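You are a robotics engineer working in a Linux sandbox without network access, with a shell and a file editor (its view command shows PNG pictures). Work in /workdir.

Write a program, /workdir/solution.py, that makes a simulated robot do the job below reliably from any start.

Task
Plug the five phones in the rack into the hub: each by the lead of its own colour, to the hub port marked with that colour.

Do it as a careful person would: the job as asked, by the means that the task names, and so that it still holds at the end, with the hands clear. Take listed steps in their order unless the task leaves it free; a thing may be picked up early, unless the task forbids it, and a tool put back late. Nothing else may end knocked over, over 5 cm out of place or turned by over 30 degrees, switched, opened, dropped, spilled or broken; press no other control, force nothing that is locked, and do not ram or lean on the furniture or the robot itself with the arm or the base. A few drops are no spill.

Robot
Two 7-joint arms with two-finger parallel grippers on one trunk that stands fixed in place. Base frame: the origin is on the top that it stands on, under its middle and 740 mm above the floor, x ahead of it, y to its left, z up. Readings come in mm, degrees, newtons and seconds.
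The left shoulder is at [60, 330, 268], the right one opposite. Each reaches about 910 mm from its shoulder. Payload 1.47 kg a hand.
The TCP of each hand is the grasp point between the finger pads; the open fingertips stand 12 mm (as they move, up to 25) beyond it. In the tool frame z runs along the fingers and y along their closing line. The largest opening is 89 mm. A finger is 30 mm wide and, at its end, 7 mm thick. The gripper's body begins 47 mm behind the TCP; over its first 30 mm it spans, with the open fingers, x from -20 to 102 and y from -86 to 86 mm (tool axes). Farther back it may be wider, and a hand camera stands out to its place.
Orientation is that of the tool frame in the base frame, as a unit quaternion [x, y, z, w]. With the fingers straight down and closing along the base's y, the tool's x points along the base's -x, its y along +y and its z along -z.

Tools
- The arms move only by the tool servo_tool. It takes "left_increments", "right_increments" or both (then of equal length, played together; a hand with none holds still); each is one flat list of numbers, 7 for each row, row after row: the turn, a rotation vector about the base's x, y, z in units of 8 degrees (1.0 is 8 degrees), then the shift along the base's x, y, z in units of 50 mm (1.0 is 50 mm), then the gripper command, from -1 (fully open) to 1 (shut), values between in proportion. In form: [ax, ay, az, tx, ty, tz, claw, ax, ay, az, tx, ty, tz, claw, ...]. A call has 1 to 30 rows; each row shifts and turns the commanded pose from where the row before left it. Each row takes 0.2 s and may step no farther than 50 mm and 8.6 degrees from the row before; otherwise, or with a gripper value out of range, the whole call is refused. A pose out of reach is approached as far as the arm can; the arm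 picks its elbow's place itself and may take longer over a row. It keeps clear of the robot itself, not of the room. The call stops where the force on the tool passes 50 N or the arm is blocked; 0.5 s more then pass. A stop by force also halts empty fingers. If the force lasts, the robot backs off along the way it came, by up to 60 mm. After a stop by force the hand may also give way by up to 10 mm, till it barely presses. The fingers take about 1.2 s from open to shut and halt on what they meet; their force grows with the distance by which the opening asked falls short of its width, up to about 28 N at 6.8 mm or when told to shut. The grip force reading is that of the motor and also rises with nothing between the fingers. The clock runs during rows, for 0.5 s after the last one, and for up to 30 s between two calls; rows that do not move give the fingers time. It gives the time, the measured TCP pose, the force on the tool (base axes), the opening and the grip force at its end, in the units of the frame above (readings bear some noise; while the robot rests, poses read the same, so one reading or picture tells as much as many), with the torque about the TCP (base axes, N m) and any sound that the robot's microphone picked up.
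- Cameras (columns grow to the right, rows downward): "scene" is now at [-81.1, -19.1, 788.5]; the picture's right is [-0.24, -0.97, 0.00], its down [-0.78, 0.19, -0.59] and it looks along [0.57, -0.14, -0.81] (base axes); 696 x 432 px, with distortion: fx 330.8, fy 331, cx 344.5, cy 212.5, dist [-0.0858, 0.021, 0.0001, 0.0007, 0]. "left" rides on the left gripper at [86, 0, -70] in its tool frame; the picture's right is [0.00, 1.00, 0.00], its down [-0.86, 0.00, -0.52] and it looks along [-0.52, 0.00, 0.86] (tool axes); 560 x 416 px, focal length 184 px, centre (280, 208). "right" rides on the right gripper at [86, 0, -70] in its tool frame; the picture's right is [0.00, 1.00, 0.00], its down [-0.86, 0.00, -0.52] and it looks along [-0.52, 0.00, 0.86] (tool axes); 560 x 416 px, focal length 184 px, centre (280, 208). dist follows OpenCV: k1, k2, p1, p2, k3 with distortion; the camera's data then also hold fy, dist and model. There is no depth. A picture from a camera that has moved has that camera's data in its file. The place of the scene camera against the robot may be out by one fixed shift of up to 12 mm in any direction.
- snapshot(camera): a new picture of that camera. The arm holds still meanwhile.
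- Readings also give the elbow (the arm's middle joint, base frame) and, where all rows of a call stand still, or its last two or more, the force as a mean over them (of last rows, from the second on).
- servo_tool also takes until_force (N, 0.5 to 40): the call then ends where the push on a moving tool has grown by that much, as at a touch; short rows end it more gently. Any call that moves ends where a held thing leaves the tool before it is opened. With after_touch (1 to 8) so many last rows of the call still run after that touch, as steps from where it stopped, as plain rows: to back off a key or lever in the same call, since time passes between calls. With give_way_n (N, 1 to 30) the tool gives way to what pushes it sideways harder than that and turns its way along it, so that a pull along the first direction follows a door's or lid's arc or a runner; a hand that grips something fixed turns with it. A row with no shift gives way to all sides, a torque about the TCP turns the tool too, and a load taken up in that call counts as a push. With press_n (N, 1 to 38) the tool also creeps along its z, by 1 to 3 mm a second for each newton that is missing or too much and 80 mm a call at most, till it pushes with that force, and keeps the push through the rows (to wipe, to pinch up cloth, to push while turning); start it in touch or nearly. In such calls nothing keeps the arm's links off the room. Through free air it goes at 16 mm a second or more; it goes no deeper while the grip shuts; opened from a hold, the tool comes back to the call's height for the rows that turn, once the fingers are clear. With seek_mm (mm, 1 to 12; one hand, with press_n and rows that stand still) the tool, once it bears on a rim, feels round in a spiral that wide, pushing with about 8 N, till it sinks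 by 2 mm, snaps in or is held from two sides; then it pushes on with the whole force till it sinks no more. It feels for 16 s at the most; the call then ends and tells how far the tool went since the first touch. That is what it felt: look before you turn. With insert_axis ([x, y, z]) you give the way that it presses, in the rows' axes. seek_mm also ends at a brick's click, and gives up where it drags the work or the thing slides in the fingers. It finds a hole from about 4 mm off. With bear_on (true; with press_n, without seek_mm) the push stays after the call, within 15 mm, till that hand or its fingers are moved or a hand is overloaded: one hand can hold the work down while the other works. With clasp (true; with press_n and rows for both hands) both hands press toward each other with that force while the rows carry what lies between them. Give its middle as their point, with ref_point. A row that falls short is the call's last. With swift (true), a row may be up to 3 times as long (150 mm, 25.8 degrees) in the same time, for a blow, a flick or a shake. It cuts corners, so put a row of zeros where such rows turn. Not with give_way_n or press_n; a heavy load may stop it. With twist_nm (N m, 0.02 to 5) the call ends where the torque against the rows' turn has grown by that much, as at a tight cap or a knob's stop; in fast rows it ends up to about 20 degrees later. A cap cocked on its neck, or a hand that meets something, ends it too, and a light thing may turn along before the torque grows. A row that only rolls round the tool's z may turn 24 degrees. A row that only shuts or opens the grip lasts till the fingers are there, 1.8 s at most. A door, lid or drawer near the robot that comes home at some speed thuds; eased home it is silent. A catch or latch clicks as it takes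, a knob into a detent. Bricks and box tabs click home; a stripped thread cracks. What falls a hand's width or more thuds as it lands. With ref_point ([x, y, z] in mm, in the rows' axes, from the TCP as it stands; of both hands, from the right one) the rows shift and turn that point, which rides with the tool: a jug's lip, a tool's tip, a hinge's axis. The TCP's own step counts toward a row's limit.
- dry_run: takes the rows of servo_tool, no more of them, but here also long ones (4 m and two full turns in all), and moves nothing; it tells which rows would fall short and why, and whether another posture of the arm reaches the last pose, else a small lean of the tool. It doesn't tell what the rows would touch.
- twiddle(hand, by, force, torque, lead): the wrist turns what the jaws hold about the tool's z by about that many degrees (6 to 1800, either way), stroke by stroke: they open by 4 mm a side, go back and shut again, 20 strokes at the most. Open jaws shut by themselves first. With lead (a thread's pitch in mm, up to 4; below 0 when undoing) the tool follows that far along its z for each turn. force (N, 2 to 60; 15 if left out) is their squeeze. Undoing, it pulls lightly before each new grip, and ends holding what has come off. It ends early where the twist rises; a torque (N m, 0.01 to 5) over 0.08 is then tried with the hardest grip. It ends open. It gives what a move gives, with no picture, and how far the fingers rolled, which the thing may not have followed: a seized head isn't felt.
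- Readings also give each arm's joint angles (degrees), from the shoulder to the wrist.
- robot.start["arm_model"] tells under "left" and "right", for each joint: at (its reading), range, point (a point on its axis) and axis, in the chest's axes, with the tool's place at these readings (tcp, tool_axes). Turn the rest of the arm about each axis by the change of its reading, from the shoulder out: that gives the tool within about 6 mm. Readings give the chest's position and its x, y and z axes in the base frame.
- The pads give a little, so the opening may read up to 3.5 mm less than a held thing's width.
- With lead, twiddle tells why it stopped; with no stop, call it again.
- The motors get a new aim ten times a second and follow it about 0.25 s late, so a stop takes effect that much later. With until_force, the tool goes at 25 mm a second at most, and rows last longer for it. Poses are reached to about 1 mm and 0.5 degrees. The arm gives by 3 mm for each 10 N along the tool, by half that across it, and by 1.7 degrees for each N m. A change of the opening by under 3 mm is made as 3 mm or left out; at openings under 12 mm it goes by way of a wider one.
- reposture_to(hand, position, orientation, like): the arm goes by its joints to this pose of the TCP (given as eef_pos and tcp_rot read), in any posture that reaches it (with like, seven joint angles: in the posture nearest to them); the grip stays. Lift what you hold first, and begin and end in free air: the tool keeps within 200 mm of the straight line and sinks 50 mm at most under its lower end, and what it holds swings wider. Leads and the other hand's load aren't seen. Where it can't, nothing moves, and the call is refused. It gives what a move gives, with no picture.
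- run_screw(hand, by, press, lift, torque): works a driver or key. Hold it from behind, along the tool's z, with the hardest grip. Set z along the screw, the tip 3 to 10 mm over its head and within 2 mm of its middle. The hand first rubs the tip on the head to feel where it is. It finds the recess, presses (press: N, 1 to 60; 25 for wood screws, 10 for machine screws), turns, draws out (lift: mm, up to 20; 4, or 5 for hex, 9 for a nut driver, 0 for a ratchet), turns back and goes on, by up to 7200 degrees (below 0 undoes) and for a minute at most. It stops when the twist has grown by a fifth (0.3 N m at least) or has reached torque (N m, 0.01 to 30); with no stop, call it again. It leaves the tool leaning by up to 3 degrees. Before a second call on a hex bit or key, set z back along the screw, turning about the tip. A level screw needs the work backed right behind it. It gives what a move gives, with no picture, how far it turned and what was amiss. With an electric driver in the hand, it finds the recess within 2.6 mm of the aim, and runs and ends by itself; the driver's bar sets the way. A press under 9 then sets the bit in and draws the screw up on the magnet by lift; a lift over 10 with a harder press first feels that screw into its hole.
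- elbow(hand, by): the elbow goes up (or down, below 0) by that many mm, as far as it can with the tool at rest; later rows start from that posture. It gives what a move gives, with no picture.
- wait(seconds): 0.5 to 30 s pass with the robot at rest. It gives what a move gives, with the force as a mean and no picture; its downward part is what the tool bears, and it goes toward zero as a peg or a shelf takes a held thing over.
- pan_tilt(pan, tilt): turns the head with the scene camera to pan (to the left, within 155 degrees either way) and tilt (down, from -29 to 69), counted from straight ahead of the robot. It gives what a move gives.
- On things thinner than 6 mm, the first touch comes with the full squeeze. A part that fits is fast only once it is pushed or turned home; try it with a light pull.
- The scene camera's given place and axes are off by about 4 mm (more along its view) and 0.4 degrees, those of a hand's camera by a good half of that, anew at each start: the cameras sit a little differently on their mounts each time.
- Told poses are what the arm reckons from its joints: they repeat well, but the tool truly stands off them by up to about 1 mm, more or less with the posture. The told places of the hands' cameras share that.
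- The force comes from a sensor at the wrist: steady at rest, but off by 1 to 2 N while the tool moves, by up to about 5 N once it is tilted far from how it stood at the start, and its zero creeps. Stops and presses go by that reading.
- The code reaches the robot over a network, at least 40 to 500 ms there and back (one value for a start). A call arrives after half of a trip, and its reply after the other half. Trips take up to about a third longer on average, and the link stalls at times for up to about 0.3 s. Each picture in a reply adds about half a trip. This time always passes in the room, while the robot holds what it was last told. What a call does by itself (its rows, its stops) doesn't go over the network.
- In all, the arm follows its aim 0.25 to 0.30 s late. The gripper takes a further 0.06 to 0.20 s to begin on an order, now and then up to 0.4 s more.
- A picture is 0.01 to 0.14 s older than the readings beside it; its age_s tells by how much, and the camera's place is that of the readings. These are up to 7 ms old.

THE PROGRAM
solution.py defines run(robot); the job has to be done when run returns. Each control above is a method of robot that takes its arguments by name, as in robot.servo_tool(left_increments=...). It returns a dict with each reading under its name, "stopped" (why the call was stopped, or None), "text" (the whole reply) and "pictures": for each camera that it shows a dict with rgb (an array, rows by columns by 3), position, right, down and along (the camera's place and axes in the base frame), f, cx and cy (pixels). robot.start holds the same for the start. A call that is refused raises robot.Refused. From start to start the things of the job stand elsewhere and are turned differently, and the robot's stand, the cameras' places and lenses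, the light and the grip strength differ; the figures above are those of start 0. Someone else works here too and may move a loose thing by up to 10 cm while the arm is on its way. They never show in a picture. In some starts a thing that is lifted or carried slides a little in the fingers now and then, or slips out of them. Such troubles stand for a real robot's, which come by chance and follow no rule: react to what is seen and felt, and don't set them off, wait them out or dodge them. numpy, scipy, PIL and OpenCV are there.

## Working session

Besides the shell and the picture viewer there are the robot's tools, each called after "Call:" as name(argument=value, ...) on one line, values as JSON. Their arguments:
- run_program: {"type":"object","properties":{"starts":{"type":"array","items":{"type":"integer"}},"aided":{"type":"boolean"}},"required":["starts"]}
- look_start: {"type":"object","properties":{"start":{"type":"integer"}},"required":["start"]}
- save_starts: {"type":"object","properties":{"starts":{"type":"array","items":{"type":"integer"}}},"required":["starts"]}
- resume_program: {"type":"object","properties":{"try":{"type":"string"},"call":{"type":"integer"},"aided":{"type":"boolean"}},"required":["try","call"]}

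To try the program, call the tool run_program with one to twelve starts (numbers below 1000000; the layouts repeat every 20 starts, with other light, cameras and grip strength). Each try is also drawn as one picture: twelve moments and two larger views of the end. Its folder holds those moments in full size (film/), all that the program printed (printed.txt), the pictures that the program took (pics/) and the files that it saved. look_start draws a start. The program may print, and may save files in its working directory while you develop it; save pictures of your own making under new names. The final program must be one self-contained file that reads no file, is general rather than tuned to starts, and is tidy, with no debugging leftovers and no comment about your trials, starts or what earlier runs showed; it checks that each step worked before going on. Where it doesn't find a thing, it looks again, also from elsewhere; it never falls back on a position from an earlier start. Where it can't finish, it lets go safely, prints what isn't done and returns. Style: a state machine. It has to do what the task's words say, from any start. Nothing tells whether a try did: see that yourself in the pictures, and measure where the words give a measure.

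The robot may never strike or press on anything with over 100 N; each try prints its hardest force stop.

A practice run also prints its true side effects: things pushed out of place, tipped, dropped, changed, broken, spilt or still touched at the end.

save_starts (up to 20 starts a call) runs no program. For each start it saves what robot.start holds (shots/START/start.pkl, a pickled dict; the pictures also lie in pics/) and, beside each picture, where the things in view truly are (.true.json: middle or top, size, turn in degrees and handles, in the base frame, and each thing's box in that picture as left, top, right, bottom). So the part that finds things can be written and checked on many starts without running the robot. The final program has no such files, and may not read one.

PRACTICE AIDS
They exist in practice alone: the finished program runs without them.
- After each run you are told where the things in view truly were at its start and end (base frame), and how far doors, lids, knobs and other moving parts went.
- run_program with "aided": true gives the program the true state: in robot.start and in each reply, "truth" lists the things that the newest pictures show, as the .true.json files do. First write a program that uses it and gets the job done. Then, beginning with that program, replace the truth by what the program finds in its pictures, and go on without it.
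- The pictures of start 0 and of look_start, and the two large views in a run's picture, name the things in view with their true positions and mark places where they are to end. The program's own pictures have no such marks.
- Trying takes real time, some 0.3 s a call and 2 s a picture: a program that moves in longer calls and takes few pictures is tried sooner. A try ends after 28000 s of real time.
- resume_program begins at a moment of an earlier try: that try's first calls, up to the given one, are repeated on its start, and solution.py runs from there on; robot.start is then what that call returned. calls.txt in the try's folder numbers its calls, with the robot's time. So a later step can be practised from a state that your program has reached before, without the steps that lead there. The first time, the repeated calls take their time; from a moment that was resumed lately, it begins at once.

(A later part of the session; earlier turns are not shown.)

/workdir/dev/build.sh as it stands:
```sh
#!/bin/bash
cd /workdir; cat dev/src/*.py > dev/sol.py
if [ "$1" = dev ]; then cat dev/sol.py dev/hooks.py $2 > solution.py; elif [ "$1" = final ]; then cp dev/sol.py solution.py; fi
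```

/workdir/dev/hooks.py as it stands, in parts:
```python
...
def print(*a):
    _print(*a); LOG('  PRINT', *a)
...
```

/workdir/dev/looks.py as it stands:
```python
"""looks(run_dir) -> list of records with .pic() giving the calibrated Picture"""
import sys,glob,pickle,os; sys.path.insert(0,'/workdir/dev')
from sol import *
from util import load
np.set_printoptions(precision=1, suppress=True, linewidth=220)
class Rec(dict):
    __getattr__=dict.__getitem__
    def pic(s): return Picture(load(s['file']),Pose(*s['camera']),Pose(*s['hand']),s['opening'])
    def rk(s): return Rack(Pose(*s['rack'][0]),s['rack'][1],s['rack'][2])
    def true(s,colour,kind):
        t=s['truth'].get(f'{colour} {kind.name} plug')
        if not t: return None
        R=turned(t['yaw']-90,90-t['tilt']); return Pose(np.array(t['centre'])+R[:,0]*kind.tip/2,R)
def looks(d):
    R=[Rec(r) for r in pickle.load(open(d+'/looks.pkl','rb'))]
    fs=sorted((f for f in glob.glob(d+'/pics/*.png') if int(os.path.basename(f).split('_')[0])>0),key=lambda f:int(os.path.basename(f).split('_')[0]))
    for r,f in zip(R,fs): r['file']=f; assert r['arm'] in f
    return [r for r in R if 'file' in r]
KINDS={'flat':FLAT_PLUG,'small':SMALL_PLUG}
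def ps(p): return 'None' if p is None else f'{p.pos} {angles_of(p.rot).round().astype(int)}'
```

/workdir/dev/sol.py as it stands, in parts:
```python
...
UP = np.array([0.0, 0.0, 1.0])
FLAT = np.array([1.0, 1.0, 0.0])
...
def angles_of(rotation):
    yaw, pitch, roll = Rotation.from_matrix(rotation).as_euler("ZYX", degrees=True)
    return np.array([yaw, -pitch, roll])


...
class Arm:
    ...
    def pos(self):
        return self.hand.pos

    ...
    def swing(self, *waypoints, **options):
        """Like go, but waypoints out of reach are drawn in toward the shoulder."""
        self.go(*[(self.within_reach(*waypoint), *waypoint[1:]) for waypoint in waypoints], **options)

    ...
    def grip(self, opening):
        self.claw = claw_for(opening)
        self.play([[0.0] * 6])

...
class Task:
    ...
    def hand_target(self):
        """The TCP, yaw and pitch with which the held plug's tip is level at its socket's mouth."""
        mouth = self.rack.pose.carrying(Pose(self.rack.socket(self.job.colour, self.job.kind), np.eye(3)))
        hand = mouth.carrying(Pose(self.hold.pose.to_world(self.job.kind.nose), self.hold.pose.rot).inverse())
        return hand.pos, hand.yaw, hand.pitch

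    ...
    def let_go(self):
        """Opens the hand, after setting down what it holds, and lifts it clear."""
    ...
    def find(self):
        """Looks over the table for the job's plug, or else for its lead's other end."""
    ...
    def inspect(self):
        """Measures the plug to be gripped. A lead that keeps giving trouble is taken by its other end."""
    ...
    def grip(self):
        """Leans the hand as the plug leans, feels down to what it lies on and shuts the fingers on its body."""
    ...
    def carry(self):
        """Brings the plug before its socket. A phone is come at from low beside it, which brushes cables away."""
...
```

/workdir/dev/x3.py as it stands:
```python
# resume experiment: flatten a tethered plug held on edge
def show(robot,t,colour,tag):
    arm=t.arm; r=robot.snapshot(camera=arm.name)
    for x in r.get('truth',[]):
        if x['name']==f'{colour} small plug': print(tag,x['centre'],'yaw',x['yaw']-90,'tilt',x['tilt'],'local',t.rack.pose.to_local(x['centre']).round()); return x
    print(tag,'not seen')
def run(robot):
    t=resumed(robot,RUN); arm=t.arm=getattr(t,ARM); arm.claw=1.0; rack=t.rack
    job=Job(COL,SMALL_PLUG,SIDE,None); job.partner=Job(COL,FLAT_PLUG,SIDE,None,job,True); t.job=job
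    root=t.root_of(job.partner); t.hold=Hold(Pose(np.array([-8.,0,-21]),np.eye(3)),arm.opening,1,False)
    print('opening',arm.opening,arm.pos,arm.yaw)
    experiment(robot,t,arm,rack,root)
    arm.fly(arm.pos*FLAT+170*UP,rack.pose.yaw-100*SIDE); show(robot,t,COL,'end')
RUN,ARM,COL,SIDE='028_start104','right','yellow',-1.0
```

```bash
cd /workdir; cat > dev/x4.py <<'EOF'
def regrip(robot,t,arm):
    job=t.job; job.near=arm.pos*FLAT; job.setbacks=1; t.find(); t.inspect(); show(robot,t,COL,'  lies'); print('  fit',t.plug.pose.pos.round(1),angles_of(t.plug.pose.rot).round()); t.grip(); print('  opening',t.arm.opening)
def experiment(robot,t,arm,rack,root):
    y=rack.pose.yaw; axes=rack.pose.rot
    spot=np.array([635.1,-82.2,0.0])
    for name,yaw,shift in VARIANTS:
        print(name)
        target,ty,tp=t.hand_target()
        arm.swing((arm.pos*FLAT+max(arm.pos[2],100)*UP,arm.yaw),(target+axes@(55,40*SIDE,35),ty),(spot+shift+95*UP,yaw),step=12,turn=6)
        t.let_go()
        regrip(robot,t,arm)
        if arm.opening<11: break
        t.carry()
    t.let_go()
VARIANTS=[('back',118,0),('back',118,0),('back+15',133,0),('back-15',103,0)]
EOF
bash dev/build.sh; cat dev/sol.py dev/shim.py dev/x3.py dev/x4.py > solution.py; python -m py_compile solution.py && echo ok
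```

```text
ok
```

Call:
resume_program(try="028_start104", call=512, aided=true)

```text
start 104: the program crashed; ended at 917 s after 106 calls; force stops 0; side effects: fr lead yellow c is still touched; fr lead yellow is still touched; picture: runs/031_start104/film.png
truly, at the start (base frame, mm): green lead middle [439.0, -352.0, 7.0]; green flat plug middle [296.0, -355.0, 9.0], turned 91.0 degrees; green small plug middle [580.0, -348.0, 9.0], turned -89.0 degrees; red lead middle [426.0, -314.0, 7.0]; red flat plug middle [570.0, -310.0, 9.0], turned -89.0 degrees; red small plug middle [285.0, -317.0, 9.0], turned 91.0 degrees; purple lead middle [436.0, -276.0, 7.0]; purple flat plug middle [293.0, -279.0, 9.0], turned 91.0 degrees; purple small plug middle [577.0, -272.0, 9.0], turned -89.0 degrees; blue lead middle [422.0, -238.0, 7.0]; blue flat plug middle [566.0, -234.0, 9.0], turned -89.0 degrees; blue small plug middle [281.0, -241.0, 9.0], turned 91.0 degrees; yellow lead middle [432.0, -200.0, 7.0]; yellow flat plug middle [288.0, -203.0, 9.0], turned 91.0 degrees; yellow small plug middle [573.0, -196.0, 9.0], turned -89.0 degrees; flashing hub middle [376.0, 128.0, 86.0], turned 105.0 degrees
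truly, at the end (base frame, mm): green lead middle [495.0, 234.0, 44.0]; green flat plug middle [389.0, 239.0, 88.0], turned 108.0 degrees; green small plug middle [494.0, 159.0, 49.0], turned 107.0 degrees; red lead middle [426.0, -314.0, 7.0]; red flat plug middle [570.0, -310.0, 9.0], turned -89.0 degrees; red small plug middle [285.0, -317.0, 9.0], turned 91.0 degrees; purple lead middle [489.0, 256.0, 56.0]; purple flat plug middle [402.0, 188.0, 88.0], turned 104.0 degrees; purple small plug middle [449.0, 329.0, 49.0], turned 105.0 degrees; blue lead middle [512.0, 183.0, 45.0]; blue flat plug middle [416.0, 138.0, 88.0], turned 102.0 degrees; blue small plug middle [472.0, 244.0, 49.0], turned 103.0 degrees; yellow lead middle [543.0, 104.0, 71.0]; yellow flat plug middle [442.0, 38.0, 88.0], turned 106.0 degrees; yellow small plug middle [537.0, 81.0, 54.0], turned -2.0 degrees; cased phone middle [436.0, 52.0, 49.0], turned 105.0 degrees
opening 12.4 [552.3  96.6  72.1] 16.570304416013226
back
  lies [633.0, -83.0, 6.0] yaw -267.0 tilt 90 local [ 195. -271.    6.]
  fit [632.6 -80.1   6.2] [93.  3.  6.]
  opening 14.5
back
  lies [633.0, -84.0, 7.0] yaw -267.0 tilt 90 local [ 194. -271.    7.]
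  fit [632.2 -81.8   5.8] [92.  2. 10.]
  opening 14.5
back+15
  lies [636.0, -86.0, 7.0] yaw -258.0 tilt 90 local [ 197. -274.    7.]
  fit [634.5 -83.9   6.8] [100.   3.  28.]
  opening 13.2
back-15
  lies [630.0, -86.0, 7.0] yaw -268.0 tilt 90 local [ 191. -273.    7.]
  fit [629.3 -84.2   4.7] [91. -1. 25.]
  opening 13.2
Traceback (most recent call last):
  File "solution.py", line 1273, in run
    experiment(robot,t,arm,rack,root)
    ~~~~~~~~~~^^^^^^^^^^^^^^^^^^^^^^^
  File "solution.py", line 1288, in experiment
    t.carry()
    ~~~~~~~^^
  File "solution.py", line 1131, in carry
    self.check_hold()
    ~~~~~~~~~~~~~~~^^
  File "solution.py", line 990, in check_hold
    raise Setback("the plug slipped in the fingers")
<run_path>.Setback: the plug slipped in the fingers
```

```bash
cd /workdir; bash dev/build.sh dev; python -m py_compile solution.py && echo ok; cat dev/summ.py; cat dev/events.py
```

```text
ok
import sys,re,glob
for d in sorted(sum([glob.glob(f'/workdir/runs/{a}_start*') for a in sys.argv[1:]],[]),key=lambda d:(d.split('_')[0],int(d.split('start')[1]))):
    out=[];ev=[];cur=None;racks=[]
    for l in open(d+'/log.txt'):
        m=re.match(r'\[(\d+) (\d+)s\] (\S*)\s*(.*)',l); n,t,k,rest=m.groups()
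        if k=='PUSH': w=rest.split(); cur=[w[0][0]+w[1][0],0,0,0]; out.append(cur)
        if rest.startswith('probe'):
            F=[float(x.split(':')[1]) for x in rest.split(' F ')[1].split()]; cur[1]+=1; cur[2]=max(cur[2],max(F)); cur[3]=max(F) if ' True ' in rest else -1
        if rest.startswith(("STOP","HEARD","FAULT")) or 'Setback' in rest or 'Traceback' in rest or 'Not plugged' in rest or 'aborted' in rest: ev.append(f'{n}:{rest[:70].replace("PRINT ","").replace("Setback in ","")}')
        if k in('PUT_DOWN','TOPPLE','RELAY'): ev.append(f'{n}:{k} {" ".join(rest.split()[:2])}')
        if rest.startswith('rack'):
            v=re.findall(r'-?\d+\.?\d*',rest); racks.append((float(v[0]),float(v[1]),float(v[-1]) if 'True' in rest or 'False' in rest else float(v[6])))
    print(d.split('/')[-1],f'{t}s',' '.join(f'{c[0]}:{c[3]:.0f}'+(f'(x{c[1]},{c[2]:.0f})' if c[1]!=1 else '') for c in out),'| rack',racks[1:2],racks[-1:])
    if ev: print('     ','; '.join(ev)[:1100])
from looks import *
import sys
for d in sorted(sum([glob.glob(f'/workdir/runs/{a}_start*') for a in sys.argv[1:]],[]),key=lambda d:int(d.split('start')[1])):
    if not os.path.exists(d+'/looks.pkl'): continue
    L=looks(d); last={}; begun=set(); out=[]; first={}
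    for r in L:
        if r.job and r.where[0]=='look_at_hold': begun.add(r.job[0])
        for name,t in r.truth.items():
            c=np.array(t['centre']); col=name.split()[0]
            if name in last and 'lead' not in name and 'phone' not in name and (col not in begun or 'plug' not in name) and np.linalg.norm(c-last[name])>6: out.append(f'{r.n}:{name} {(c-last[name]).round()}')
            last[name]=c
        if r.job and r.where[0] in('look_at_hold',) or (r.job and r.where[0]=='measure' and r.hand[0][2]<70): begun.add(r.job[0])
        if r.where[0]=='look_at_hold' and r.held:
            t=r.true(r.job[0],KINDS[r.held[0]])
            if t:
                h=Pose(*r.hand).relative(t)
                if r.where[1]=='grip': first[r.job]=h
                elif r.job in first:
                    dp=h.pos-first[r.job].pos; da=angles_of(h.rot)-angles_of(first[r.job].rot)
                    if np.abs(dp).max()>2.0 or abs(da[1])>4.5: out.append(f'{r.n}:slid {r.job} {dp} {da[1]:.0f}')
    print(d.split('/')[-1],'; '.join(out)[:600])
```

Call:
run_program(starts=[112,113,114,115,116,117,118,119,124,120,121,122])

```text
start 112: the program ran to its end; ended at 721 s after 511 calls; force stops 0; side effects: none; picture: runs/032_start112/film.png
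truly, at the start (base frame, mm): green lead middle [436.0, -375.0, 7.0]; green flat plug middle [293.0, -375.0, 9.0], turned 90.0 degrees; green small plug middle [577.0, -375.0, 9.0], turned -90.0 degrees; red lead middle [424.0, -337.0, 7.0]; red flat plug middle [568.0, -337.0, 9.0], turned -90.0 degrees; red small plug middle [283.0, -336.0, 9.0], turned 90.0 degrees; purple lead middle [435.0, -299.0, 7.0]; purple flat plug middle [292.0, -299.0, 9.0], turned 90.0 degrees; purple small plug middle [577.0, -299.0, 9.0], turned -90.0 degrees; blue lead middle [423.0, -261.0, 7.0]; blue flat plug middle [566.0, -261.0, 9.0], turned -90.0 degrees; blue small plug middle [281.0, -260.0, 9.0], turned 90.0 degrees; yellow lead middle [433.0, -223.0, 7.0]; yellow flat plug middle [289.0, -222.0, 9.0], turned 90.0 degrees; yellow small plug middle [574.0, -223.0, 9.0], turned -90.0 degrees; flashing hub middle [374.0, 87.0, 86.0], turned 94.0 degrees
truly, at the end (base frame, mm): green lead middle [512.0, 174.0, 50.0]; green flat plug middle [409.0, 194.0, 88.0], turned 95.0 degrees; green small plug middle [497.0, 96.0, 49.0], turned 99.0 degrees; red lead middle [523.0, 1.0, 55.0]; red flat plug middle [419.0, 38.0, 88.0], turned 94.0 degrees; red small plug middle [508.0, -81.0, 49.0], turned 94.0 degrees; purple lead middle [511.0, 192.0, 56.0]; purple flat plug middle [412.0, 141.0, 88.0], turned 93.0 degrees; purple small plug middle [485.0, 271.0, 49.0], turned 94.0 degrees; blue lead middle [522.0, 117.0, 50.0]; blue flat plug middle [416.0, 89.0, 88.0], turned 91.0 degrees; blue small plug middle [491.0, 183.0, 49.0], turned 93.0 degrees; yellow lead middle [520.0, 28.0, 44.0]; yellow flat plug middle [422.0, -14.0, 88.0], turned 95.0 degrees; yellow small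 plug middle [502.0, 7.0, 49.0], turned 94.0 degrees; cased phone middle [402.0, 265.0, 49.0], turned 94.0 degrees
All five phones are plugged into the hub.
real 1504 cpu 19 sim 721 calls 511 probes 10

start 113: the program ran to its end; ended at 850 s after 504 calls; force stops 0; side effects: none; picture: runs/032_start113/film.png
truly, at the start (base frame, mm): green lead middle [430.0, -377.0, 7.0]; green flat plug middle [287.0, -375.0, 9.0], turned 89.0 degrees; green small plug middle [572.0, -379.0, 9.0], turned -91.0 degrees; red lead middle [419.0, -339.0, 7.0]; red flat plug middle [563.0, -341.0, 9.0], turned -91.0 degrees; red small plug middle [278.0, -337.0, 9.0], turned 89.0 degrees; purple lead middle [431.0, -301.0, 7.0]; purple flat plug middle [287.0, -299.0, 9.0], turned 89.0 degrees; purple small plug middle [572.0, -303.0, 9.0], turned -91.0 degrees; blue lead middle [418.0, -263.0, 7.0]; blue flat plug middle [562.0, -265.0, 9.0], turned -91.0 degrees; blue small plug middle [277.0, -261.0, 9.0], turned 89.0 degrees; yellow lead middle [429.0, -225.0, 7.0]; yellow flat plug middle [285.0, -223.0, 9.0], turned 89.0 degrees; yellow small plug middle [570.0, -227.0, 9.0], turned -91.0 degrees; flashing hub middle [364.0, 122.0, 86.0], turned 95.0 degrees
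truly, at the end (base frame, mm): green lead middle [500.0, 206.0, 43.0]; green flat plug middle [396.0, 229.0, 88.0], turned 97.0 degrees; green small plug middle [486.0, 132.0, 49.0], turned 97.0 degrees; red lead middle [514.0, 38.0, 54.0]; red flat plug middle [409.0, 73.0, 88.0], turned 95.0 degrees; red small plug middle [500.0, -44.0, 48.0], turned 95.0 degrees; purple lead middle [498.0, 228.0, 56.0]; purple flat plug middle [400.0, 176.0, 88.0], turned 94.0 degrees; purple small plug middle [471.0, 307.0, 49.0], turned 95.0 degrees; blue lead middle [510.0, 153.0, 50.0]; blue flat plug middle [405.0, 124.0, 88.0], turned 93.0 degrees; blue small plug middle [478.0, 219.0, 49.0], turned 94.0 degrees; yellow lead middle [511.0, 63.0, 43.0]; yellow flat plug middle [413.0, 21.0, 88.0], turned 96.0 degrees; yellow small plug middle [493.0, 43.0, 49.0], turned 95.0 degrees; cased phone middle [387.0, 300.0, 49.0], turned 95.0 degrees
All five phones are plugged into the hub.
real 1663 cpu 18 sim 849 calls 504 probes 11

start 114: the program ran to its end; ended at 783 s after 639 calls; force stops 0; side effects: none; picture: runs/032_start114/film.png
truly, at the start (base frame, mm): green lead middle [435.0, -474.0, 7.0]; green flat plug middle [292.0, -472.0, 9.0], turned 89.0 degrees; green small plug middle [577.0, -477.0, 9.0], turned -91.0 degrees; red lead middle [424.0, -436.0, 7.0]; red flat plug middle [568.0, -439.0, 9.0], turned -91.0 degrees; red small plug middle [283.0, -433.0, 9.0], turned 89.0 degrees; purple lead middle [436.0, -398.0, 7.0]; purple flat plug middle [292.0, -396.0, 9.0], turned 89.0 degrees; purple small plug middle [577.0, -401.0, 9.0], turned -91.0 degrees; blue lead middle [424.0, -360.0, 7.0]; blue flat plug middle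 [567.0, -362.0, 9.0], turned -91.0 degrees; blue small plug middle [282.0, -357.0, 9.0], turned 89.0 degrees; yellow lead middle [434.0, -322.0, 7.0]; yellow flat plug middle [291.0, -320.0, 9.0], turned 89.0 degrees; yellow small plug middle [576.0, -325.0, 9.0], turned -91.0 degrees; flashing hub middle [298.0, 10.0, 86.0], turned 104.0 degrees
truly, at the end (base frame, mm): green lead middle [419.0, 115.0, 44.0]; green flat plug middle [312.0, 121.0, 88.0], turned 107.0 degrees; green small plug middle [416.0, 40.0, 49.0], turned 106.0 degrees; red lead middle [459.0, -49.0, 56.0]; red flat plug middle [350.0, -30.0, 88.0], turned 104.0 degrees; red small plug middle [458.0, -132.0, 49.0], turned 104.0 degrees; purple lead middle [413.0, 137.0, 56.0]; purple flat plug middle [325.0, 70.0, 88.0], turned 102.0 degrees; purple small plug middle [374.0, 210.0, 49.0], turned 105.0 degrees; blue lead middle [434.0, 64.0, 45.0]; blue flat plug middle [337.0, 20.0, 88.0], turned 102.0 degrees; blue small plug middle [395.0, 125.0, 49.0], turned 103.0 degrees; yellow lead middle [452.0, -23.0, 45.0]; yellow flat plug middle [362.0, -81.0, 88.0], turned 105.0 degrees; yellow small plug middle [438.0, -46.0, 49.0], turned 103.0 degrees; blue staff t-shirt middle [77.0, 502.0, 44.0], its own corners (two of the hem, then the upper outer ends) [[85.0, 408.0, 3.0], [58.0, 512.0, 2.0], [206.0, 421.0, 12.0], [18.0, 433.0, 1.0]], the middle of its top edge [109.0, 612.0, 4.0], 12% lying open
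All five phones are plugged into the hub.
real 1755 cpu 20 sim 783 calls 639 probes 21

start 115: the program ran to its end; ended at 620 s after 468 calls; force stops 0; side effects: none; picture: runs/032_start115/film.png
truly, at the start (base frame, mm): green lead middle [513.0, -430.0, 7.0]; green flat plug middle [370.0, -427.0, 9.0], turned 89.0 degrees; green small plug middle [655.0, -432.0, 9.0], turned -91.0 degrees; red lead middle [502.0, -392.0, 7.0]; red flat plug middle [645.0, -394.0, 9.0], turned -91.0 degrees; red small plug middle [361.0, -389.0, 9.0], turned 89.0 degrees; purple lead middle [514.0, -354.0, 7.0]; purple flat plug middle [370.0, -351.0, 9.0], turned 89.0 degrees; purple small plug middle [655.0, -356.0, 9.0], turned -91.0 degrees; blue lead middle [501.0, -315.0, 7.0]; blue flat plug middle [645.0, -318.0, 9.0], turned -91.0 degrees; blue small plug middle [360.0, -313.0, 9.0], turned 89.0 degrees; yellow lead middle [512.0, -278.0, 7.0]; yellow flat plug middle [368.0, -275.0, 9.0], turned 89.0 degrees; yellow small plug middle [653.0, -280.0, 9.0], turned -91.0 degrees; flashing hub middle [359.0, 36.0, 86.0], turned 91.0 degrees
truly, at the end (base frame, mm): green lead middle [500.0, 111.0, 44.0]; green flat plug middle [399.0, 140.0, 88.0], turned 92.0 degrees; green small plug middle [482.0, 38.0, 49.0], turned 92.0 degrees; red lead middle [504.0, -58.0, 55.0]; red flat plug middle [402.0, -15.0, 88.0], turned 91.0 degrees; red small plug middle [485.0, -138.0, 49.0], turned 91.0 degrees; purple lead middle [501.0, 134.0, 56.0]; purple flat plug middle [400.0, 88.0, 88.0], turned 90.0 degrees; purple small plug middle [479.0, 214.0, 49.0], turned 91.0 degrees; blue lead middle [505.0, 57.0, 45.0]; blue flat plug middle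 [401.0, 36.0, 88.0], turned 90.0 degrees; blue small plug middle [481.0, 126.0, 49.0], turned 90.0 degrees; yellow lead middle [503.0, -31.0, 44.0]; yellow flat plug middle [403.0, -67.0, 88.0], turned 92.0 degrees; yellow small plug middle [484.0, -50.0, 49.0], turned 91.0 degrees; blue staff t-shirt middle [127.0, 552.0, 44.0], its own corners (two of the hem, then the upper outer ends) [[135.0, 458.0, 3.0], [108.0, 562.0, 2.0], [256.0, 471.0, 12.0], [68.0, 483.0, 1.0]], the middle of its top edge [159.0, 662.0, 4.0], 12% lying open
All five phones are plugged into the hub.
real 1278 cpu 18 sim 620 calls 468 probes 10

start 116: the program ran to its end; ended at 684 s after 480 calls; force stops 0; side effects: none; picture: runs/032_start116/film.png
truly, at the start (base frame, mm): green lead middle [445.0, -368.0, 7.0]; green flat plug middle [302.0, -371.0, 9.0], turned 91.0 degrees; green small plug middle [586.0, -365.0, 9.0], turned -89.0 degrees; red lead middle [432.0, -330.0, 7.0]; red flat plug middle [576.0, -327.0, 9.0], turned -89.0 degrees; red small plug middle [291.0, -333.0, 9.0], turned 91.0 degrees; purple lead middle [442.0, -292.0, 7.0]; purple flat plug middle [299.0, -295.0, 9.0], turned 91.0 degrees; purple small plug middle [584.0, -289.0, 9.0], turned -89.0 degrees; blue lead middle [429.0, -254.0, 7.0]; blue flat plug middle [572.0, -251.0, 9.0], turned -89.0 degrees; blue small plug middle [287.0, -258.0, 9.0], turned 91.0 degrees; yellow lead middle [438.0, -216.0, 7.0]; yellow flat plug middle [294.0, -219.0, 9.0], turned 91.0 degrees; yellow small plug middle [579.0, -213.0, 9.0], turned -89.0 degrees; flashing hub middle [359.0, 126.0, 86.0], turned 101.0 degrees
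truly, at the end (base frame, mm): green lead middle [486.0, 223.0, 44.0]; green flat plug middle [380.0, 236.0, 88.0], turned 103.0 degrees; green small plug middle [479.0, 148.0, 49.0], turned 102.0 degrees; red lead middle [517.0, 57.0, 54.0]; red flat plug middle [409.0, 82.0, 88.0], turned 101.0 degrees; red small plug middle [512.0, -26.0, 48.0], turned 100.0 degrees; purple lead middle [482.0, 246.0, 56.0]; purple flat plug middle [390.0, 184.0, 88.0], turned 100.0 degrees; purple small plug middle [447.0, 321.0, 49.0], turned 101.0 degrees; blue lead middle [498.0, 171.0, 45.0]; blue flat plug middle [400.0, 133.0, 88.0], turned 99.0 degrees; blue small plug middle [463.0, 234.0, 49.0], turned 100.0 degrees; yellow lead middle [511.0, 83.0, 44.0]; yellow flat plug middle [418.0, 31.0, 88.0], turned 102.0 degrees; yellow small plug middle [495.0, 61.0, 49.0], turned 101.0 degrees; cased phone middle [364.0, 306.0, 49.0], turned 101.0 degrees
All five phones are plugged into the hub.
real 1410 cpu 18 sim 683 calls 480 probes 10

start 117: the program ran to its end; ended at 787 s after 486 calls; force stops 0; side effects: none; picture: runs/032_start117/film.png
truly, at the start (base frame, mm): green lead middle [489.0, -429.0, 7.0]; green flat plug middle [346.0, -436.0, 9.0], turned 93.0 degrees; green small plug middle [631.0, -422.0, 9.0], turned -87.0 degrees; red lead middle [476.0, -391.0, 7.0]; red flat plug middle [619.0, -384.0, 9.0], turned -87.0 degrees; red small plug middle [335.0, -398.0, 9.0], turned 93.0 degrees; purple lead middle [485.0, -353.0, 7.0]; purple flat plug middle [342.0, -360.0, 9.0], turned 93.0 degrees; purple small plug middle [626.0, -346.0, 9.0], turned -87.0 degrees; blue lead middle [470.0, -315.0, 7.0]; blue flat plug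 middle [614.0, -309.0, 9.0], turned -87.0 degrees; blue small plug middle [329.0, -322.0, 9.0], turned 93.0 degrees; yellow lead middle [479.0, -277.0, 7.0]; yellow flat plug middle [335.0, -284.0, 9.0], turned 93.0 degrees; yellow small plug middle [620.0, -270.0, 9.0], turned -87.0 degrees; flashing hub middle [332.0, 48.0, 86.0], turned 90.0 degrees
truly, at the end (base frame, mm): green lead middle [475.0, 121.0, 44.0]; green flat plug middle [373.0, 153.0, 88.0], turned 92.0 degrees; green small plug middle [455.0, 49.0, 49.0], turned 91.0 degrees; red lead middle [475.0, -46.0, 56.0]; red flat plug middle [374.0, -3.0, 88.0], turned 91.0 degrees; red small plug middle [456.0, -127.0, 49.0], turned 90.0 degrees; purple lead middle [475.0, 144.0, 56.0]; purple flat plug middle [373.0, 100.0, 88.0], turned 89.0 degrees; purple small plug middle [454.0, 225.0, 49.0], turned 90.0 degrees; blue lead middle [477.0, 67.0, 46.0]; blue flat plug middle [374.0, 48.0, 88.0], turned 89.0 degrees; blue small plug middle [454.0, 137.0, 49.0], turned 89.0 degrees; yellow lead middle [475.0, -21.0, 44.0]; yellow flat plug middle [374.0, -55.0, 88.0], turned 92.0 degrees; yellow small plug middle [455.0, -39.0, 49.0], turned 90.0 degrees; blue staff t-shirt middle [127.0, 552.0, 44.0], its own corners (two of the hem, then the upper outer ends) [[135.0, 458.0, 3.0], [108.0, 562.0, 2.0], [256.0, 471.0, 12.0], [68.0, 483.0, 1.0]], the middle of its top edge [159.0, 662.0, 4.0], 12% lying open
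All five phones are plugged into the hub.
real 1569 cpu 18 sim 787 calls 486 probes 10

start 118: the program ran to its end; ended at 661 s after 469 calls; force stops 0; side effects: none; picture: runs/032_start118/film.png
truly, at the start (base frame, mm): green lead middle [497.0, -456.0, 7.0]; green flat plug middle [354.0, -452.0, 9.0], turned 88.0 degrees; green small plug middle [638.0, -460.0, 9.0], turned -92.0 degrees; red lead middle [486.0, -417.0, 7.0]; red flat plug middle [630.0, -422.0, 9.0], turned -92.0 degrees; red small plug middle [345.0, -413.0, 9.0], turned 88.0 degrees; purple lead middle [499.0, -380.0, 7.0]; purple flat plug middle [355.0, -376.0, 9.0], turned 88.0 degrees; purple small plug middle [640.0, -384.0, 9.0], turned -92.0 degrees; blue lead middle [487.0, -341.0, 7.0]; blue flat plug middle [630.0, -346.0, 9.0], turned -92.0 degrees; blue small plug middle [345.0, -337.0, 9.0], turned 88.0 degrees; yellow lead middle [498.0, -304.0, 7.0]; yellow flat plug middle [354.0, -300.0, 9.0], turned 88.0 degrees; yellow small plug middle [639.0, -308.0, 9.0], turned -92.0 degrees; flashing hub middle [363.0, 34.0, 86.0], turned 99.0 degrees
truly, at the end (base frame, mm): green lead middle [494.0, 127.0, 44.0]; green flat plug middle [389.0, 143.0, 88.0], turned 99.0 degrees; green small plug middle [485.0, 52.0, 49.0], turned 99.0 degrees; red lead middle [519.0, -40.0, 56.0]; red flat plug middle [413.0, -11.0, 88.0], turned 99.0 degrees; purple lead middle [491.0, 150.0, 56.0]; purple flat plug middle [397.0, 91.0, 88.0], turned 98.0 degrees; purple small plug middle [458.0, 227.0, 49.0], turned 99.0 degrees; blue lead middle [508.0, 75.0, 50.0]; blue flat plug middle [405.0, 40.0, 88.0], turned 97.0 degrees; blue small plug middle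 [472.0, 139.0, 49.0], turned 98.0 degrees; yellow lead middle [514.0, -14.0, 44.0]; yellow flat plug middle [420.0, -63.0, 88.0], turned 99.0 degrees; yellow small plug middle [498.0, -35.0, 49.0], turned 99.0 degrees; blue staff t-shirt middle [127.0, 502.0, 44.0], its own corners (two of the hem, then the upper outer ends) [[135.0, 408.0, 3.0], [108.0, 512.0, 2.0], [256.0, 421.0, 12.0], [68.0, 433.0, 1.0]], the middle of its top edge [159.0, 612.0, 4.0], 12% lying open; cased phone middle [375.0, 214.0, 49.0], turned 99.0 degrees
All five phones are plugged into the hub.
real 1393 cpu 18 sim 661 calls 469 probes 10

start 119: the program ran to its end; ended at 716 s after 490 calls; force stops 0; side effects: none; picture: runs/032_start119/film.png
truly, at the start (base frame, mm): green lead middle [449.0, -366.0, 7.0]; green flat plug middle [306.0, -378.0, 9.0], turned 95.0 degrees; green small plug middle [590.0, -354.0, 9.0], turned -85.0 degrees; red lead middle [434.0, -329.0, 7.0]; red flat plug middle [577.0, -317.0, 9.0], turned -85.0 degrees; red small plug middle [293.0, -341.0, 9.0], turned 95.0 degrees; purple lead middle [442.0, -290.0, 7.0]; purple flat plug middle [299.0, -302.0, 9.0], turned 95.0 degrees; purple small plug middle [583.0, -278.0, 9.0], turned -85.0 degrees; blue lead middle [426.0, -253.0, 7.0]; blue flat plug middle [569.0, -241.0, 9.0], turned -85.0 degrees; blue small plug middle [285.0, -265.0, 9.0], turned 95.0 degrees; yellow lead middle [433.0, -215.0, 7.0]; yellow flat plug middle [290.0, -227.0, 9.0], turned 95.0 degrees; yellow small plug middle [573.0, -203.0, 9.0], turned -85.0 degrees; flashing hub middle [305.0, 103.0, 86.0], turned 88.0 degrees
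truly, at the end (base frame, mm): green lead middle [451.0, 171.0, 44.0]; green flat plug middle [350.0, 206.0, 88.0], turned 89.0 degrees; green small plug middle [428.0, 99.0, 49.0], turned 89.0 degrees; red lead middle [444.0, 3.0, 56.0]; red flat plug middle [345.0, 50.0, 88.0], turned 89.0 degrees; red small plug middle [423.0, -77.0, 49.0], turned 89.0 degrees; purple lead middle [451.0, 194.0, 56.0]; purple flat plug middle [348.0, 153.0, 88.0], turned 88.0 degrees; purple small plug middle [433.0, 275.0, 49.0], turned 88.0 degrees; blue lead middle [451.0, 118.0, 45.0]; blue flat plug middle [347.0, 101.0, 88.0], turned 86.0 degrees; blue small plug middle [430.0, 187.0, 49.0], turned 88.0 degrees; yellow lead middle [445.0, 29.0, 44.0]; yellow flat plug middle [344.0, -2.0, 88.0], turned 90.0 degrees; yellow small plug middle [425.0, 11.0, 49.0], turned 88.0 degrees; cased phone middle [349.0, 278.0, 49.0], turned 88.0 degrees
All five phones are plugged into the hub.
real 1470 cpu 19 sim 716 calls 490 probes 11

start 124: the program ran to its end; ended at 719 s after 489 calls; force stops 0; side effects: none; picture: runs/032_start124/film.png
truly, at the start (base frame, mm): green lead middle [439.0, -352.0, 7.0]; green flat plug middle [295.0, -355.0, 9.0], turned 91.0 degrees; green small plug middle [580.0, -348.0, 9.0], turned -89.0 degrees; red lead middle [426.0, -314.0, 7.0]; red flat plug middle [570.0, -311.0, 9.0], turned -89.0 degrees; red small plug middle [285.0, -317.0, 9.0], turned 91.0 degrees; purple lead middle [436.0, -276.0, 7.0]; purple flat plug middle [293.0, -279.0, 9.0], turned 91.0 degrees; purple small plug middle [577.0, -272.0, 9.0], turned -89.0 degrees; blue lead middle [422.0, -238.0, 7.0]; blue flat plug middle [566.0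, -235.0, 9.0], turned -89.0 degrees; blue small plug middle [281.0, -241.0, 9.0], turned 91.0 degrees; yellow lead middle [432.0, -200.0, 7.0]; yellow flat plug middle [288.0, -203.0, 9.0], turned 91.0 degrees; yellow small plug middle [573.0, -197.0, 9.0], turned -89.0 degrees; flashing hub middle [376.0, 127.0, 86.0], turned 105.0 degrees
truly, at the end (base frame, mm): green lead middle [495.0, 234.0, 44.0]; green flat plug middle [389.0, 239.0, 88.0], turned 106.0 degrees; green small plug middle [494.0, 159.0, 49.0], turned 106.0 degrees; red lead middle [538.0, 72.0, 56.0]; red flat plug middle [429.0, 88.0, 88.0], turned 106.0 degrees; red small plug middle [539.0, -11.0, 49.0], turned 105.0 degrees; purple lead middle [490.0, 257.0, 56.0]; purple flat plug middle [402.0, 188.0, 88.0], turned 104.0 degrees; purple small plug middle [449.0, 329.0, 49.0], turned 105.0 degrees; blue lead middle [511.0, 183.0, 46.0]; blue flat plug middle [416.0, 138.0, 88.0], turned 104.0 degrees; blue small plug middle [472.0, 244.0, 49.0], turned 105.0 degrees; yellow lead middle [530.0, 97.0, 44.0]; yellow flat plug middle [442.0, 38.0, 88.0], turned 106.0 degrees; yellow small plug middle [517.0, 74.0, 49.0], turned 105.0 degrees; cased phone middle [368.0, 308.0, 49.0], turned 105.0 degrees
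All five phones are plugged into the hub.
real 1487 cpu 18 sim 718 calls 489 probes 10

start 120: the program ran to its end; ended at 644 s after 487 calls; force stops 0; side effects: none; picture: runs/032_start120/film.png
truly, at the start (base frame, mm): green lead middle [516.0, -419.0, 7.0]; green flat plug middle [374.0, -432.0, 9.0], turned 96.0 degrees; green small plug middle [657.0, -405.0, 9.0], turned -85.0 degrees; red lead middle [501.0, -382.0, 7.0]; red flat plug middle [644.0, -368.0, 9.0], turned -85.0 degrees; red small plug middle [360.0, -395.0, 9.0], turned 95.0 degrees; purple lead middle [508.0, -343.0, 7.0]; purple flat plug middle [365.0, -357.0, 9.0], turned 96.0 degrees; purple small plug middle [649.0, -329.0, 9.0], turned -85.0 degrees; blue lead middle [492.0, -306.0, 7.0]; blue flat plug middle [635.0, -293.0, 9.0], turned -85.0 degrees; blue small plug middle [351.0, -320.0, 9.0], turned 95.0 degrees; yellow lead middle [498.0, -268.0, 7.0]; yellow flat plug middle [355.0, -281.0, 9.0], turned 96.0 degrees; yellow small plug middle [639.0, -254.0, 9.0], turned -85.0 degrees; flashing hub middle [334.0, 61.0, 86.0], turned 95.0 degrees
truly, at the end (base frame, mm): green lead middle [471.0, 145.0, 44.0]; green flat plug middle [367.0, 168.0, 88.0], turned 96.0 degrees; green small plug middle [456.0, 71.0, 49.0], turned 95.0 degrees; red lead middle [484.0, -23.0, 56.0]; red flat plug middle [380.0, 12.0, 88.0], turned 95.0 degrees; red small plug middle [471.0, -105.0, 49.0], turned 95.0 degrees; purple lead middle [469.0, 167.0, 56.0]; purple flat plug middle [371.0, 116.0, 88.0], turned 94.0 degrees; purple small plug middle [442.0, 246.0, 49.0], turned 95.0 degrees; blue lead middle [477.0, 91.0, 46.0]; blue flat plug middle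 [376.0, 64.0, 88.0], turned 94.0 degrees; blue small plug middle [449.0, 158.0, 49.0], turned 94.0 degrees; yellow lead middle [481.0, 3.0, 45.0]; yellow flat plug middle [384.0, -40.0, 88.0], turned 95.0 degrees; yellow small plug middle [464.0, -17.0, 49.0], turned 95.0 degrees; blue staff t-shirt middle [127.0, 552.0, 44.0], its own corners (two of the hem, then the upper outer ends) [[135.0, 458.0, 3.0], [108.0, 562.0, 2.0], [256.0, 471.0, 12.0], [68.0, 483.0, 1.0]], the middle of its top edge [159.0, 662.0, 4.0], 12% lying open
All five phones are plugged into the hub.
real 1373 cpu 18 sim 644 calls 487 probes 11

start 121: the program ran to its end; ended at 730 s after 481 calls; force stops 0; side effects: none; picture: runs/032_start121/film.png
truly, at the start (base frame, mm): green lead middle [473.0, -380.0, 7.0]; green flat plug middle [329.0, -384.0, 9.0], turned 92.0 degrees; green small plug middle [614.0, -376.0, 9.0], turned -88.0 degrees; red lead middle [460.0, -342.0, 7.0]; red flat plug middle [603.0, -338.0, 9.0], turned -88.0 degrees; red small plug middle [319.0, -346.0, 9.0], turned 92.0 degrees; purple lead middle [470.0, -304.0, 7.0]; purple flat plug middle [326.0, -308.0, 9.0], turned 92.0 degrees; purple small plug middle [611.0, -300.0, 9.0], turned -88.0 degrees; blue lead middle [456.0, -266.0, 7.0]; blue flat plug middle [599.0, -262.0, 9.0], turned -88.0 degrees; blue small plug middle [314.0, -270.0, 9.0], turned 92.0 degrees; yellow lead middle [465.0, -228.0, 7.0]; yellow flat plug middle [321.0, -232.0, 9.0], turned 92.0 degrees; yellow small plug middle [606.0, -224.0, 9.0], turned -88.0 degrees; cased phone middle [371.0, -59.0, 49.0], turned 80.0 degrees
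truly, at the end (base frame, mm): green lead middle [517.0, 168.0, 44.0]; green flat plug middle [423.0, 217.0, 88.0], turned 80.0 degrees; green small plug middle [484.0, 100.0, 49.0], turned 82.0 degrees; red lead middle [487.0, 2.0, 56.0]; red flat plug middle [395.0, 63.0, 88.0], turned 80.0 degrees; red small plug middle [452.0, -74.0, 49.0], turned 80.0 degrees; purple lead middle [522.0, 190.0, 56.0]; purple flat plug middle [414.0, 165.0, 88.0], turned 78.0 degrees; purple small plug middle [516.0, 273.0, 49.0], turned 80.0 degrees; blue lead middle [510.0, 114.0, 46.0]; blue flat plug middle [404.0, 114.0, 88.0], turned 79.0 degrees; blue small plug middle [500.0, 186.0, 49.0], turned 79.0 degrees; yellow lead middle [491.0, 28.0, 45.0]; yellow flat plug middle [386.0, 12.0, 88.0], turned 81.0 degrees; yellow small plug middle [468.0, 13.0, 49.0], turned 80.0 degrees; cased phone middle [433.0, 288.0, 49.0], turned 80.0 degrees
All five phones are plugged into the hub.
real 1477 cpu 18 sim 730 calls 481 probes 10

start 122: the program ran to its end; ended at 644 s after 475 calls; force stops 0; side effects: none; picture: runs/032_start122/film.png
truly, at the start (base frame, mm): green lead middle [439.0, -373.0, 7.0]; green flat plug middle [296.0, -363.0, 9.0], turned 86.0 degrees; green small plug middle [580.0, -384.0, 9.0], turned -94.0 degrees; red lead middle [430.0, -334.0, 7.0]; red flat plug middle [573.0, -345.0, 9.0], turned -94.0 degrees; red small plug middle [289.0, -324.0, 9.0], turned 86.0 degrees; purple lead middle [444.0, -298.0, 7.0]; purple flat plug middle [301.0, -287.0, 9.0], turned 86.0 degrees; purple small plug middle [585.0, -308.0, 9.0], turned -94.0 degrees; blue lead middle [434.0, -258.0, 7.0]; blue flat plug middle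 [577.0, -269.0, 9.0], turned -94.0 degrees; blue small plug middle [293.0, -248.0, 9.0], turned 86.0 degrees; yellow lead middle [447.0, -222.0, 7.0]; yellow flat plug middle [304.0, -211.0, 9.0], turned 86.0 degrees; yellow small plug middle [588.0, -232.0, 9.0], turned -94.0 degrees; cased phone middle [373.0, 36.0, 49.0], turned 83.0 degrees
truly, at the end (base frame, mm): green lead middle [496.0, 185.0, 50.0]; green flat plug middle [397.0, 226.0, 88.0], turned 84.0 degrees; green small plug middle [465.0, 113.0, 49.0], turned 84.0 degrees; red lead middle [474.0, 16.0, 56.0]; red flat plug middle [378.0, 71.0, 88.0], turned 83.0 degrees; red small plug middle [444.0, -62.0, 49.0], turned 83.0 degrees; purple lead middle [497.0, 205.0, 56.0]; purple flat plug middle [391.0, 174.0, 88.0], turned 82.0 degrees; purple small plug middle [487.0, 288.0, 49.0], turned 84.0 degrees; blue lead middle [494.0, 129.0, 50.0]; blue flat plug middle [385.0, 122.0, 88.0], turned 81.0 degrees; blue small plug middle [476.0, 200.0, 49.0], turned 82.0 degrees; yellow lead middle [476.0, 42.0, 45.0]; yellow flat plug middle [372.0, 20.0, 88.0], turned 84.0 degrees; yellow small plug middle [455.0, 26.0, 49.0], turned 83.0 degrees; cased phone middle [403.0, 298.0, 49.0], turned 83.0 degrees
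All five phones are plugged into the hub.
real 1382 cpu 18 sim 644 calls 475 probes 10
```

```bash
cd /workdir; python dev/summ.py 032; grep -h "MOVED\|resurvey" runs/032_*/log.txt | head; grep -n "socket\|probe" runs/032_start114/log.txt | cut -c1-200
```

```text
032_start112 721s gf:15 gs:18 bf:13 bs:20 pf:17 ps:13 yf:22 ys:22 rf:17 rs:20 | rack [(374.6, 87.1, 4.36)] [(374.6, 87.1, 4.36)]
      311:PUT_DOWN yellow flat
032_start113 850s gf:15 gs:18 bf:15 bs:13 pf:20 ps:15 yf:14 ys:14 rf:23(x2,25) rs:16 | rack [(363.4, 121.9, 4.62)] [(363.4, 121.9, 4.62)]
[341 449s]    rack MOVED? True [293.5  11.4] 14.89
[391 494s]    rack MOVED? True [293.5  11.4] 14.89
[401 506s]    rack resurveyed [296.4   9.6] 14.31
[511 644s]    rack MOVED? True [293.6  10.5] 14.87
[572 699s]    rack MOVED? True [293.6  10.5] 14.87
[582 712s]    rack resurveyed [295.3   9.8] 14.36
[625 766s]    rack MOVED? True [291.6  11.5] 14.66
[627 768s]    rack MOVED? True [291.6  11.5] 14.66
[629 770s]    rack MOVED? True [291.6  11.5] 14.66
[631 771s]    rack MOVED? True [291.6  11.5] 14.66
15:[59 93s]    probe [ 0.3 -0.2] False touch [-0.7 -1.  -0.2] end [-1.2 -0.9  0.4] rest [ 3.1  0.9 -0.7] F 0.8:0 -0.7:2 -0.7:6 -1.0:9 -1.2:12
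16:[66 99s]    probe [ 0.1 -0. ] False touch [-0.9  0.5 -0.1] end [-1.2  0.5  0.4] rest [ 3.  -0.1 -1. ] F -0.9:3 -0.9:6 -1.1:9 -1.2:12
17:[77 109s]    probe [0.7 0.6] False touch [-1.1  0.   0.5] end [-1.3 -0.6  1.2] rest [ 2.8  0.3 -1.2] F -1.0:2 -1.1:6 -1.3:9 -1.3:10 -1.3:15
18:[93 122s]    probe [ 1.1 -1.7] True touch [-2.9  0.1 -2.5] end [-10.3  -0.2  -2. ] rest [ 2.3  1.7 -1.3] F -2.2:2 -2.9:3 -3.6:5 -4.1:6 -5.1:8 -5.6:10 -6.3:13 -7.7:13 -9.2:12 -10.3:14
29:[121 161s]    socket (np.float64(0.25), 0.7)
31:[135 174s]    probe [-0.5 -0.5] True touch [-0.5 -0.6  0.2] end [-7.3  0.5  0.8] rest [ 1.6  0.3 -0.2] F 0.6:2 -0.5:4 -0.8:7 -1.2:9 -2.4:10 -3.1:13 -4.1:13 -6.9:10 -7.3:14
44:[180 241s]    probe [ 0.1 -0.1] True touch [-1.7  0.6  0.1] end [-10.2   0.8   0.9] rest [ 1.3 -0.4 -0.2] F 0.1:0 -0.8:1 -1.7:4 -2.2:6 -2.8:8 -4.0:9 -4.6:11 -4.6:13 -6.3:14 -8.8:12 -10.0:13 -10.2:1
55:[208 282s]    socket (np.float64(-0.25), 0.7)
57:[222 294s]    probe [-0.6 -0. ] True touch [-1.  -0.2  0.4] end [-7.3 -0.   1.2] rest [ 3.8 -1.3 -1.5] F 0.3:2 -1.0:3 -1.5:5 -2.1:7 -3.4:9 -3.9:10 -7.1:9 -7.1:12 -7.3:14
70:[270 356s]    probe [0.  0.1] True touch [-2.2  0.4  1.2] end [-10.8   1.1   1.4] rest [ 3.2 -0.2 -0.3] F 0.5:-0 -0.9:0 -2.1:2 -2.2:5 -4.1:5 -5.6:8 -5.8:8 -6.6:10 -8.5:9 -10.6:9 -10.8:14
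81:[299 395s]    socket (np.float64(0.0), 0.7)
83:[309 404s]    probe [ 0.2 -0.6] True touch [-1.  -0.2  0.1] end [-6.5 -0.   0.3] rest [ 3.1 -0.5 -2. ] F 0.4:2 -1.0:4 -1.9:5 -2.3:7 -4.3:8 -5.2:8 -6.4:11 -6.5:14
97:[351 460s]    probe [-0.  -0.8] False touch [ 0.5 -0.3  0.4] end [ 0.4 -0.6  1.4] rest [ 0.4 -0.1  0.1] F 0.8:-0 0.5:4 0.3:8 0.4:11
98:[361 468s]    probe [ 0.7 -0.6] False touch [ 0.5  0.5 -0.7] end [0.2 0.1 0.6] rest [1.6 0.4 0.5] F 0.6:2 0.5:5 0.3:9 0.2:12
99:[370 476s]    probe [0.8 1. ] False touch [0.2 0.9 2.4] end [0.1 0.7 2.7] rest [ 1.6  0.2 -0.5] F 0.7:2 0.2:6 0.1:12
100:[386 489s]    probe [-1.1 -1. ] True touch [-0.7 -1.7 -0.1] end [-9.1 -2.2  0.4] rest [ 1.2 -0.1 -0.7] F -0.1:1 -0.7:4 -1.4:7 -2.0:9 -2.5:12 -3.6:13 -3.6:14 -5.2:16 -7.8:13 -9.1:15
114:[423 541s]    socket (np.float64(-0.25), 0.7)
116:[432 550s]    probe [ 0.4 -0.4] False touch [-0.6  0.1  1.1] end [-2.  -0.3  1.8] rest [ 2.8  0.8 -1.2] F 1.1:2 -0.6:4 -1.0:5 -1.4:8 -2.0:11 -1.9:14 -2.0:15
117:[443 559s]    probe [-0.4 -0.8] False touch [-0.9 -0.6  0.1] end [-1.3 -0.6  0.7] rest [ 3.3 -0.3 -1. ] F -0.4:2 -0.9:6 -1.1:9 -1.2:11 -1.3:14
118:[461 577s]    probe [ 0.  -3.3] False touch [-0.6  0.  -3. ] end [-4.3 -0.4 -2.2] rest [ 1.   0.7 -6.2] F -0.1:2 -0.6:4 -1.4:6 -2.0:8 -2.5:9 -2.5:12 -2.8:14 -3.4:16 -3.6:18 -3.9:21 -4.0:23 -4.3:25
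119:[480 594s]    probe [ 0.8 -0.8] True touch [-2.   0.6 -1.3] end [-7.6  0.4 -1.2] rest [ 0.5 -0.   0. ] F -1.1:1 -2.0:5 -2.6:7 -2.3:9 -2.8:12 -3.8:14 -3.9:17 -4.0:18 -4.4:21 -4.7:25 -4.9:26 -5.7:28
133:[528 660s]    probe [-0.9 -0. ] False touch [-0.3 -0.7 -1. ] end [-4.2 -1.6 -0. ] rest [ 2.2 -0.8 -3.7] F 0.4:2 -0.3:3 -0.9:5 -1.5:7 -2.0:10 -2.4:13 -2.5:16 -2.6:18 -3.4:19 -3.6:21 -4.2:25
134:[546 676s]    probe [-0.5  0.2] False touch [ 0.5 -0.4 -0.4] end [-5.9 -1.8  0.9] rest [ 4.9  1.2 -4.5] F 0.5:4 -0.6:6 -1.2:8 -2.3:10 -2.3:11 -2.5:14 -2.8:19 -2.9:19 -3.7:22 -4.6:24 -5.0:26 -5.2:2
135:[567 694s]    probe [ 0.2 -0.1] True touch [ 0.5  0.1 -0.1] end [-9.9 -1.7  1.4] rest [ 3.   1.8 -3.4] F 0.5:3 -0.5:6 -1.2:8 -1.9:9 -2.3:11 -2.8:14 -3.6:15 -4.0:18 -4.4:21 -4.7:23 -5.4:26 -5.5:28 
149:[606 749s]    socket (np.float64(-0.75), 0.7)
151:[620 762s]    probe [ 0.4 -0.4] True touch [-1.   0.4  0.8] end [-8.3  0.1  1.5] rest [1.3 0.3 1.6] F 0.3:1 -1.0:3 -1.6:5 -2.1:7 -2.7:9 -3.2:12 -4.2:14 -4.4:16 -4.6:18 -8.3:16
176:[639 783s]   PRINT real 1755 cpu 20 sim 783 calls 639 probes 21Traceback (most recent call last):
  File "/workdir/dev/summ.py", line 12, in <module>
    v=re.findall(r'-?\d+\.?\d*',rest); racks.append((float(v[0]),float(v[1]),float(v[-1]) if 'True' in rest or 'False' in rest else float(v[6])))
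                                                                                                                                          ~^^^
IndexError: list index out of range
```

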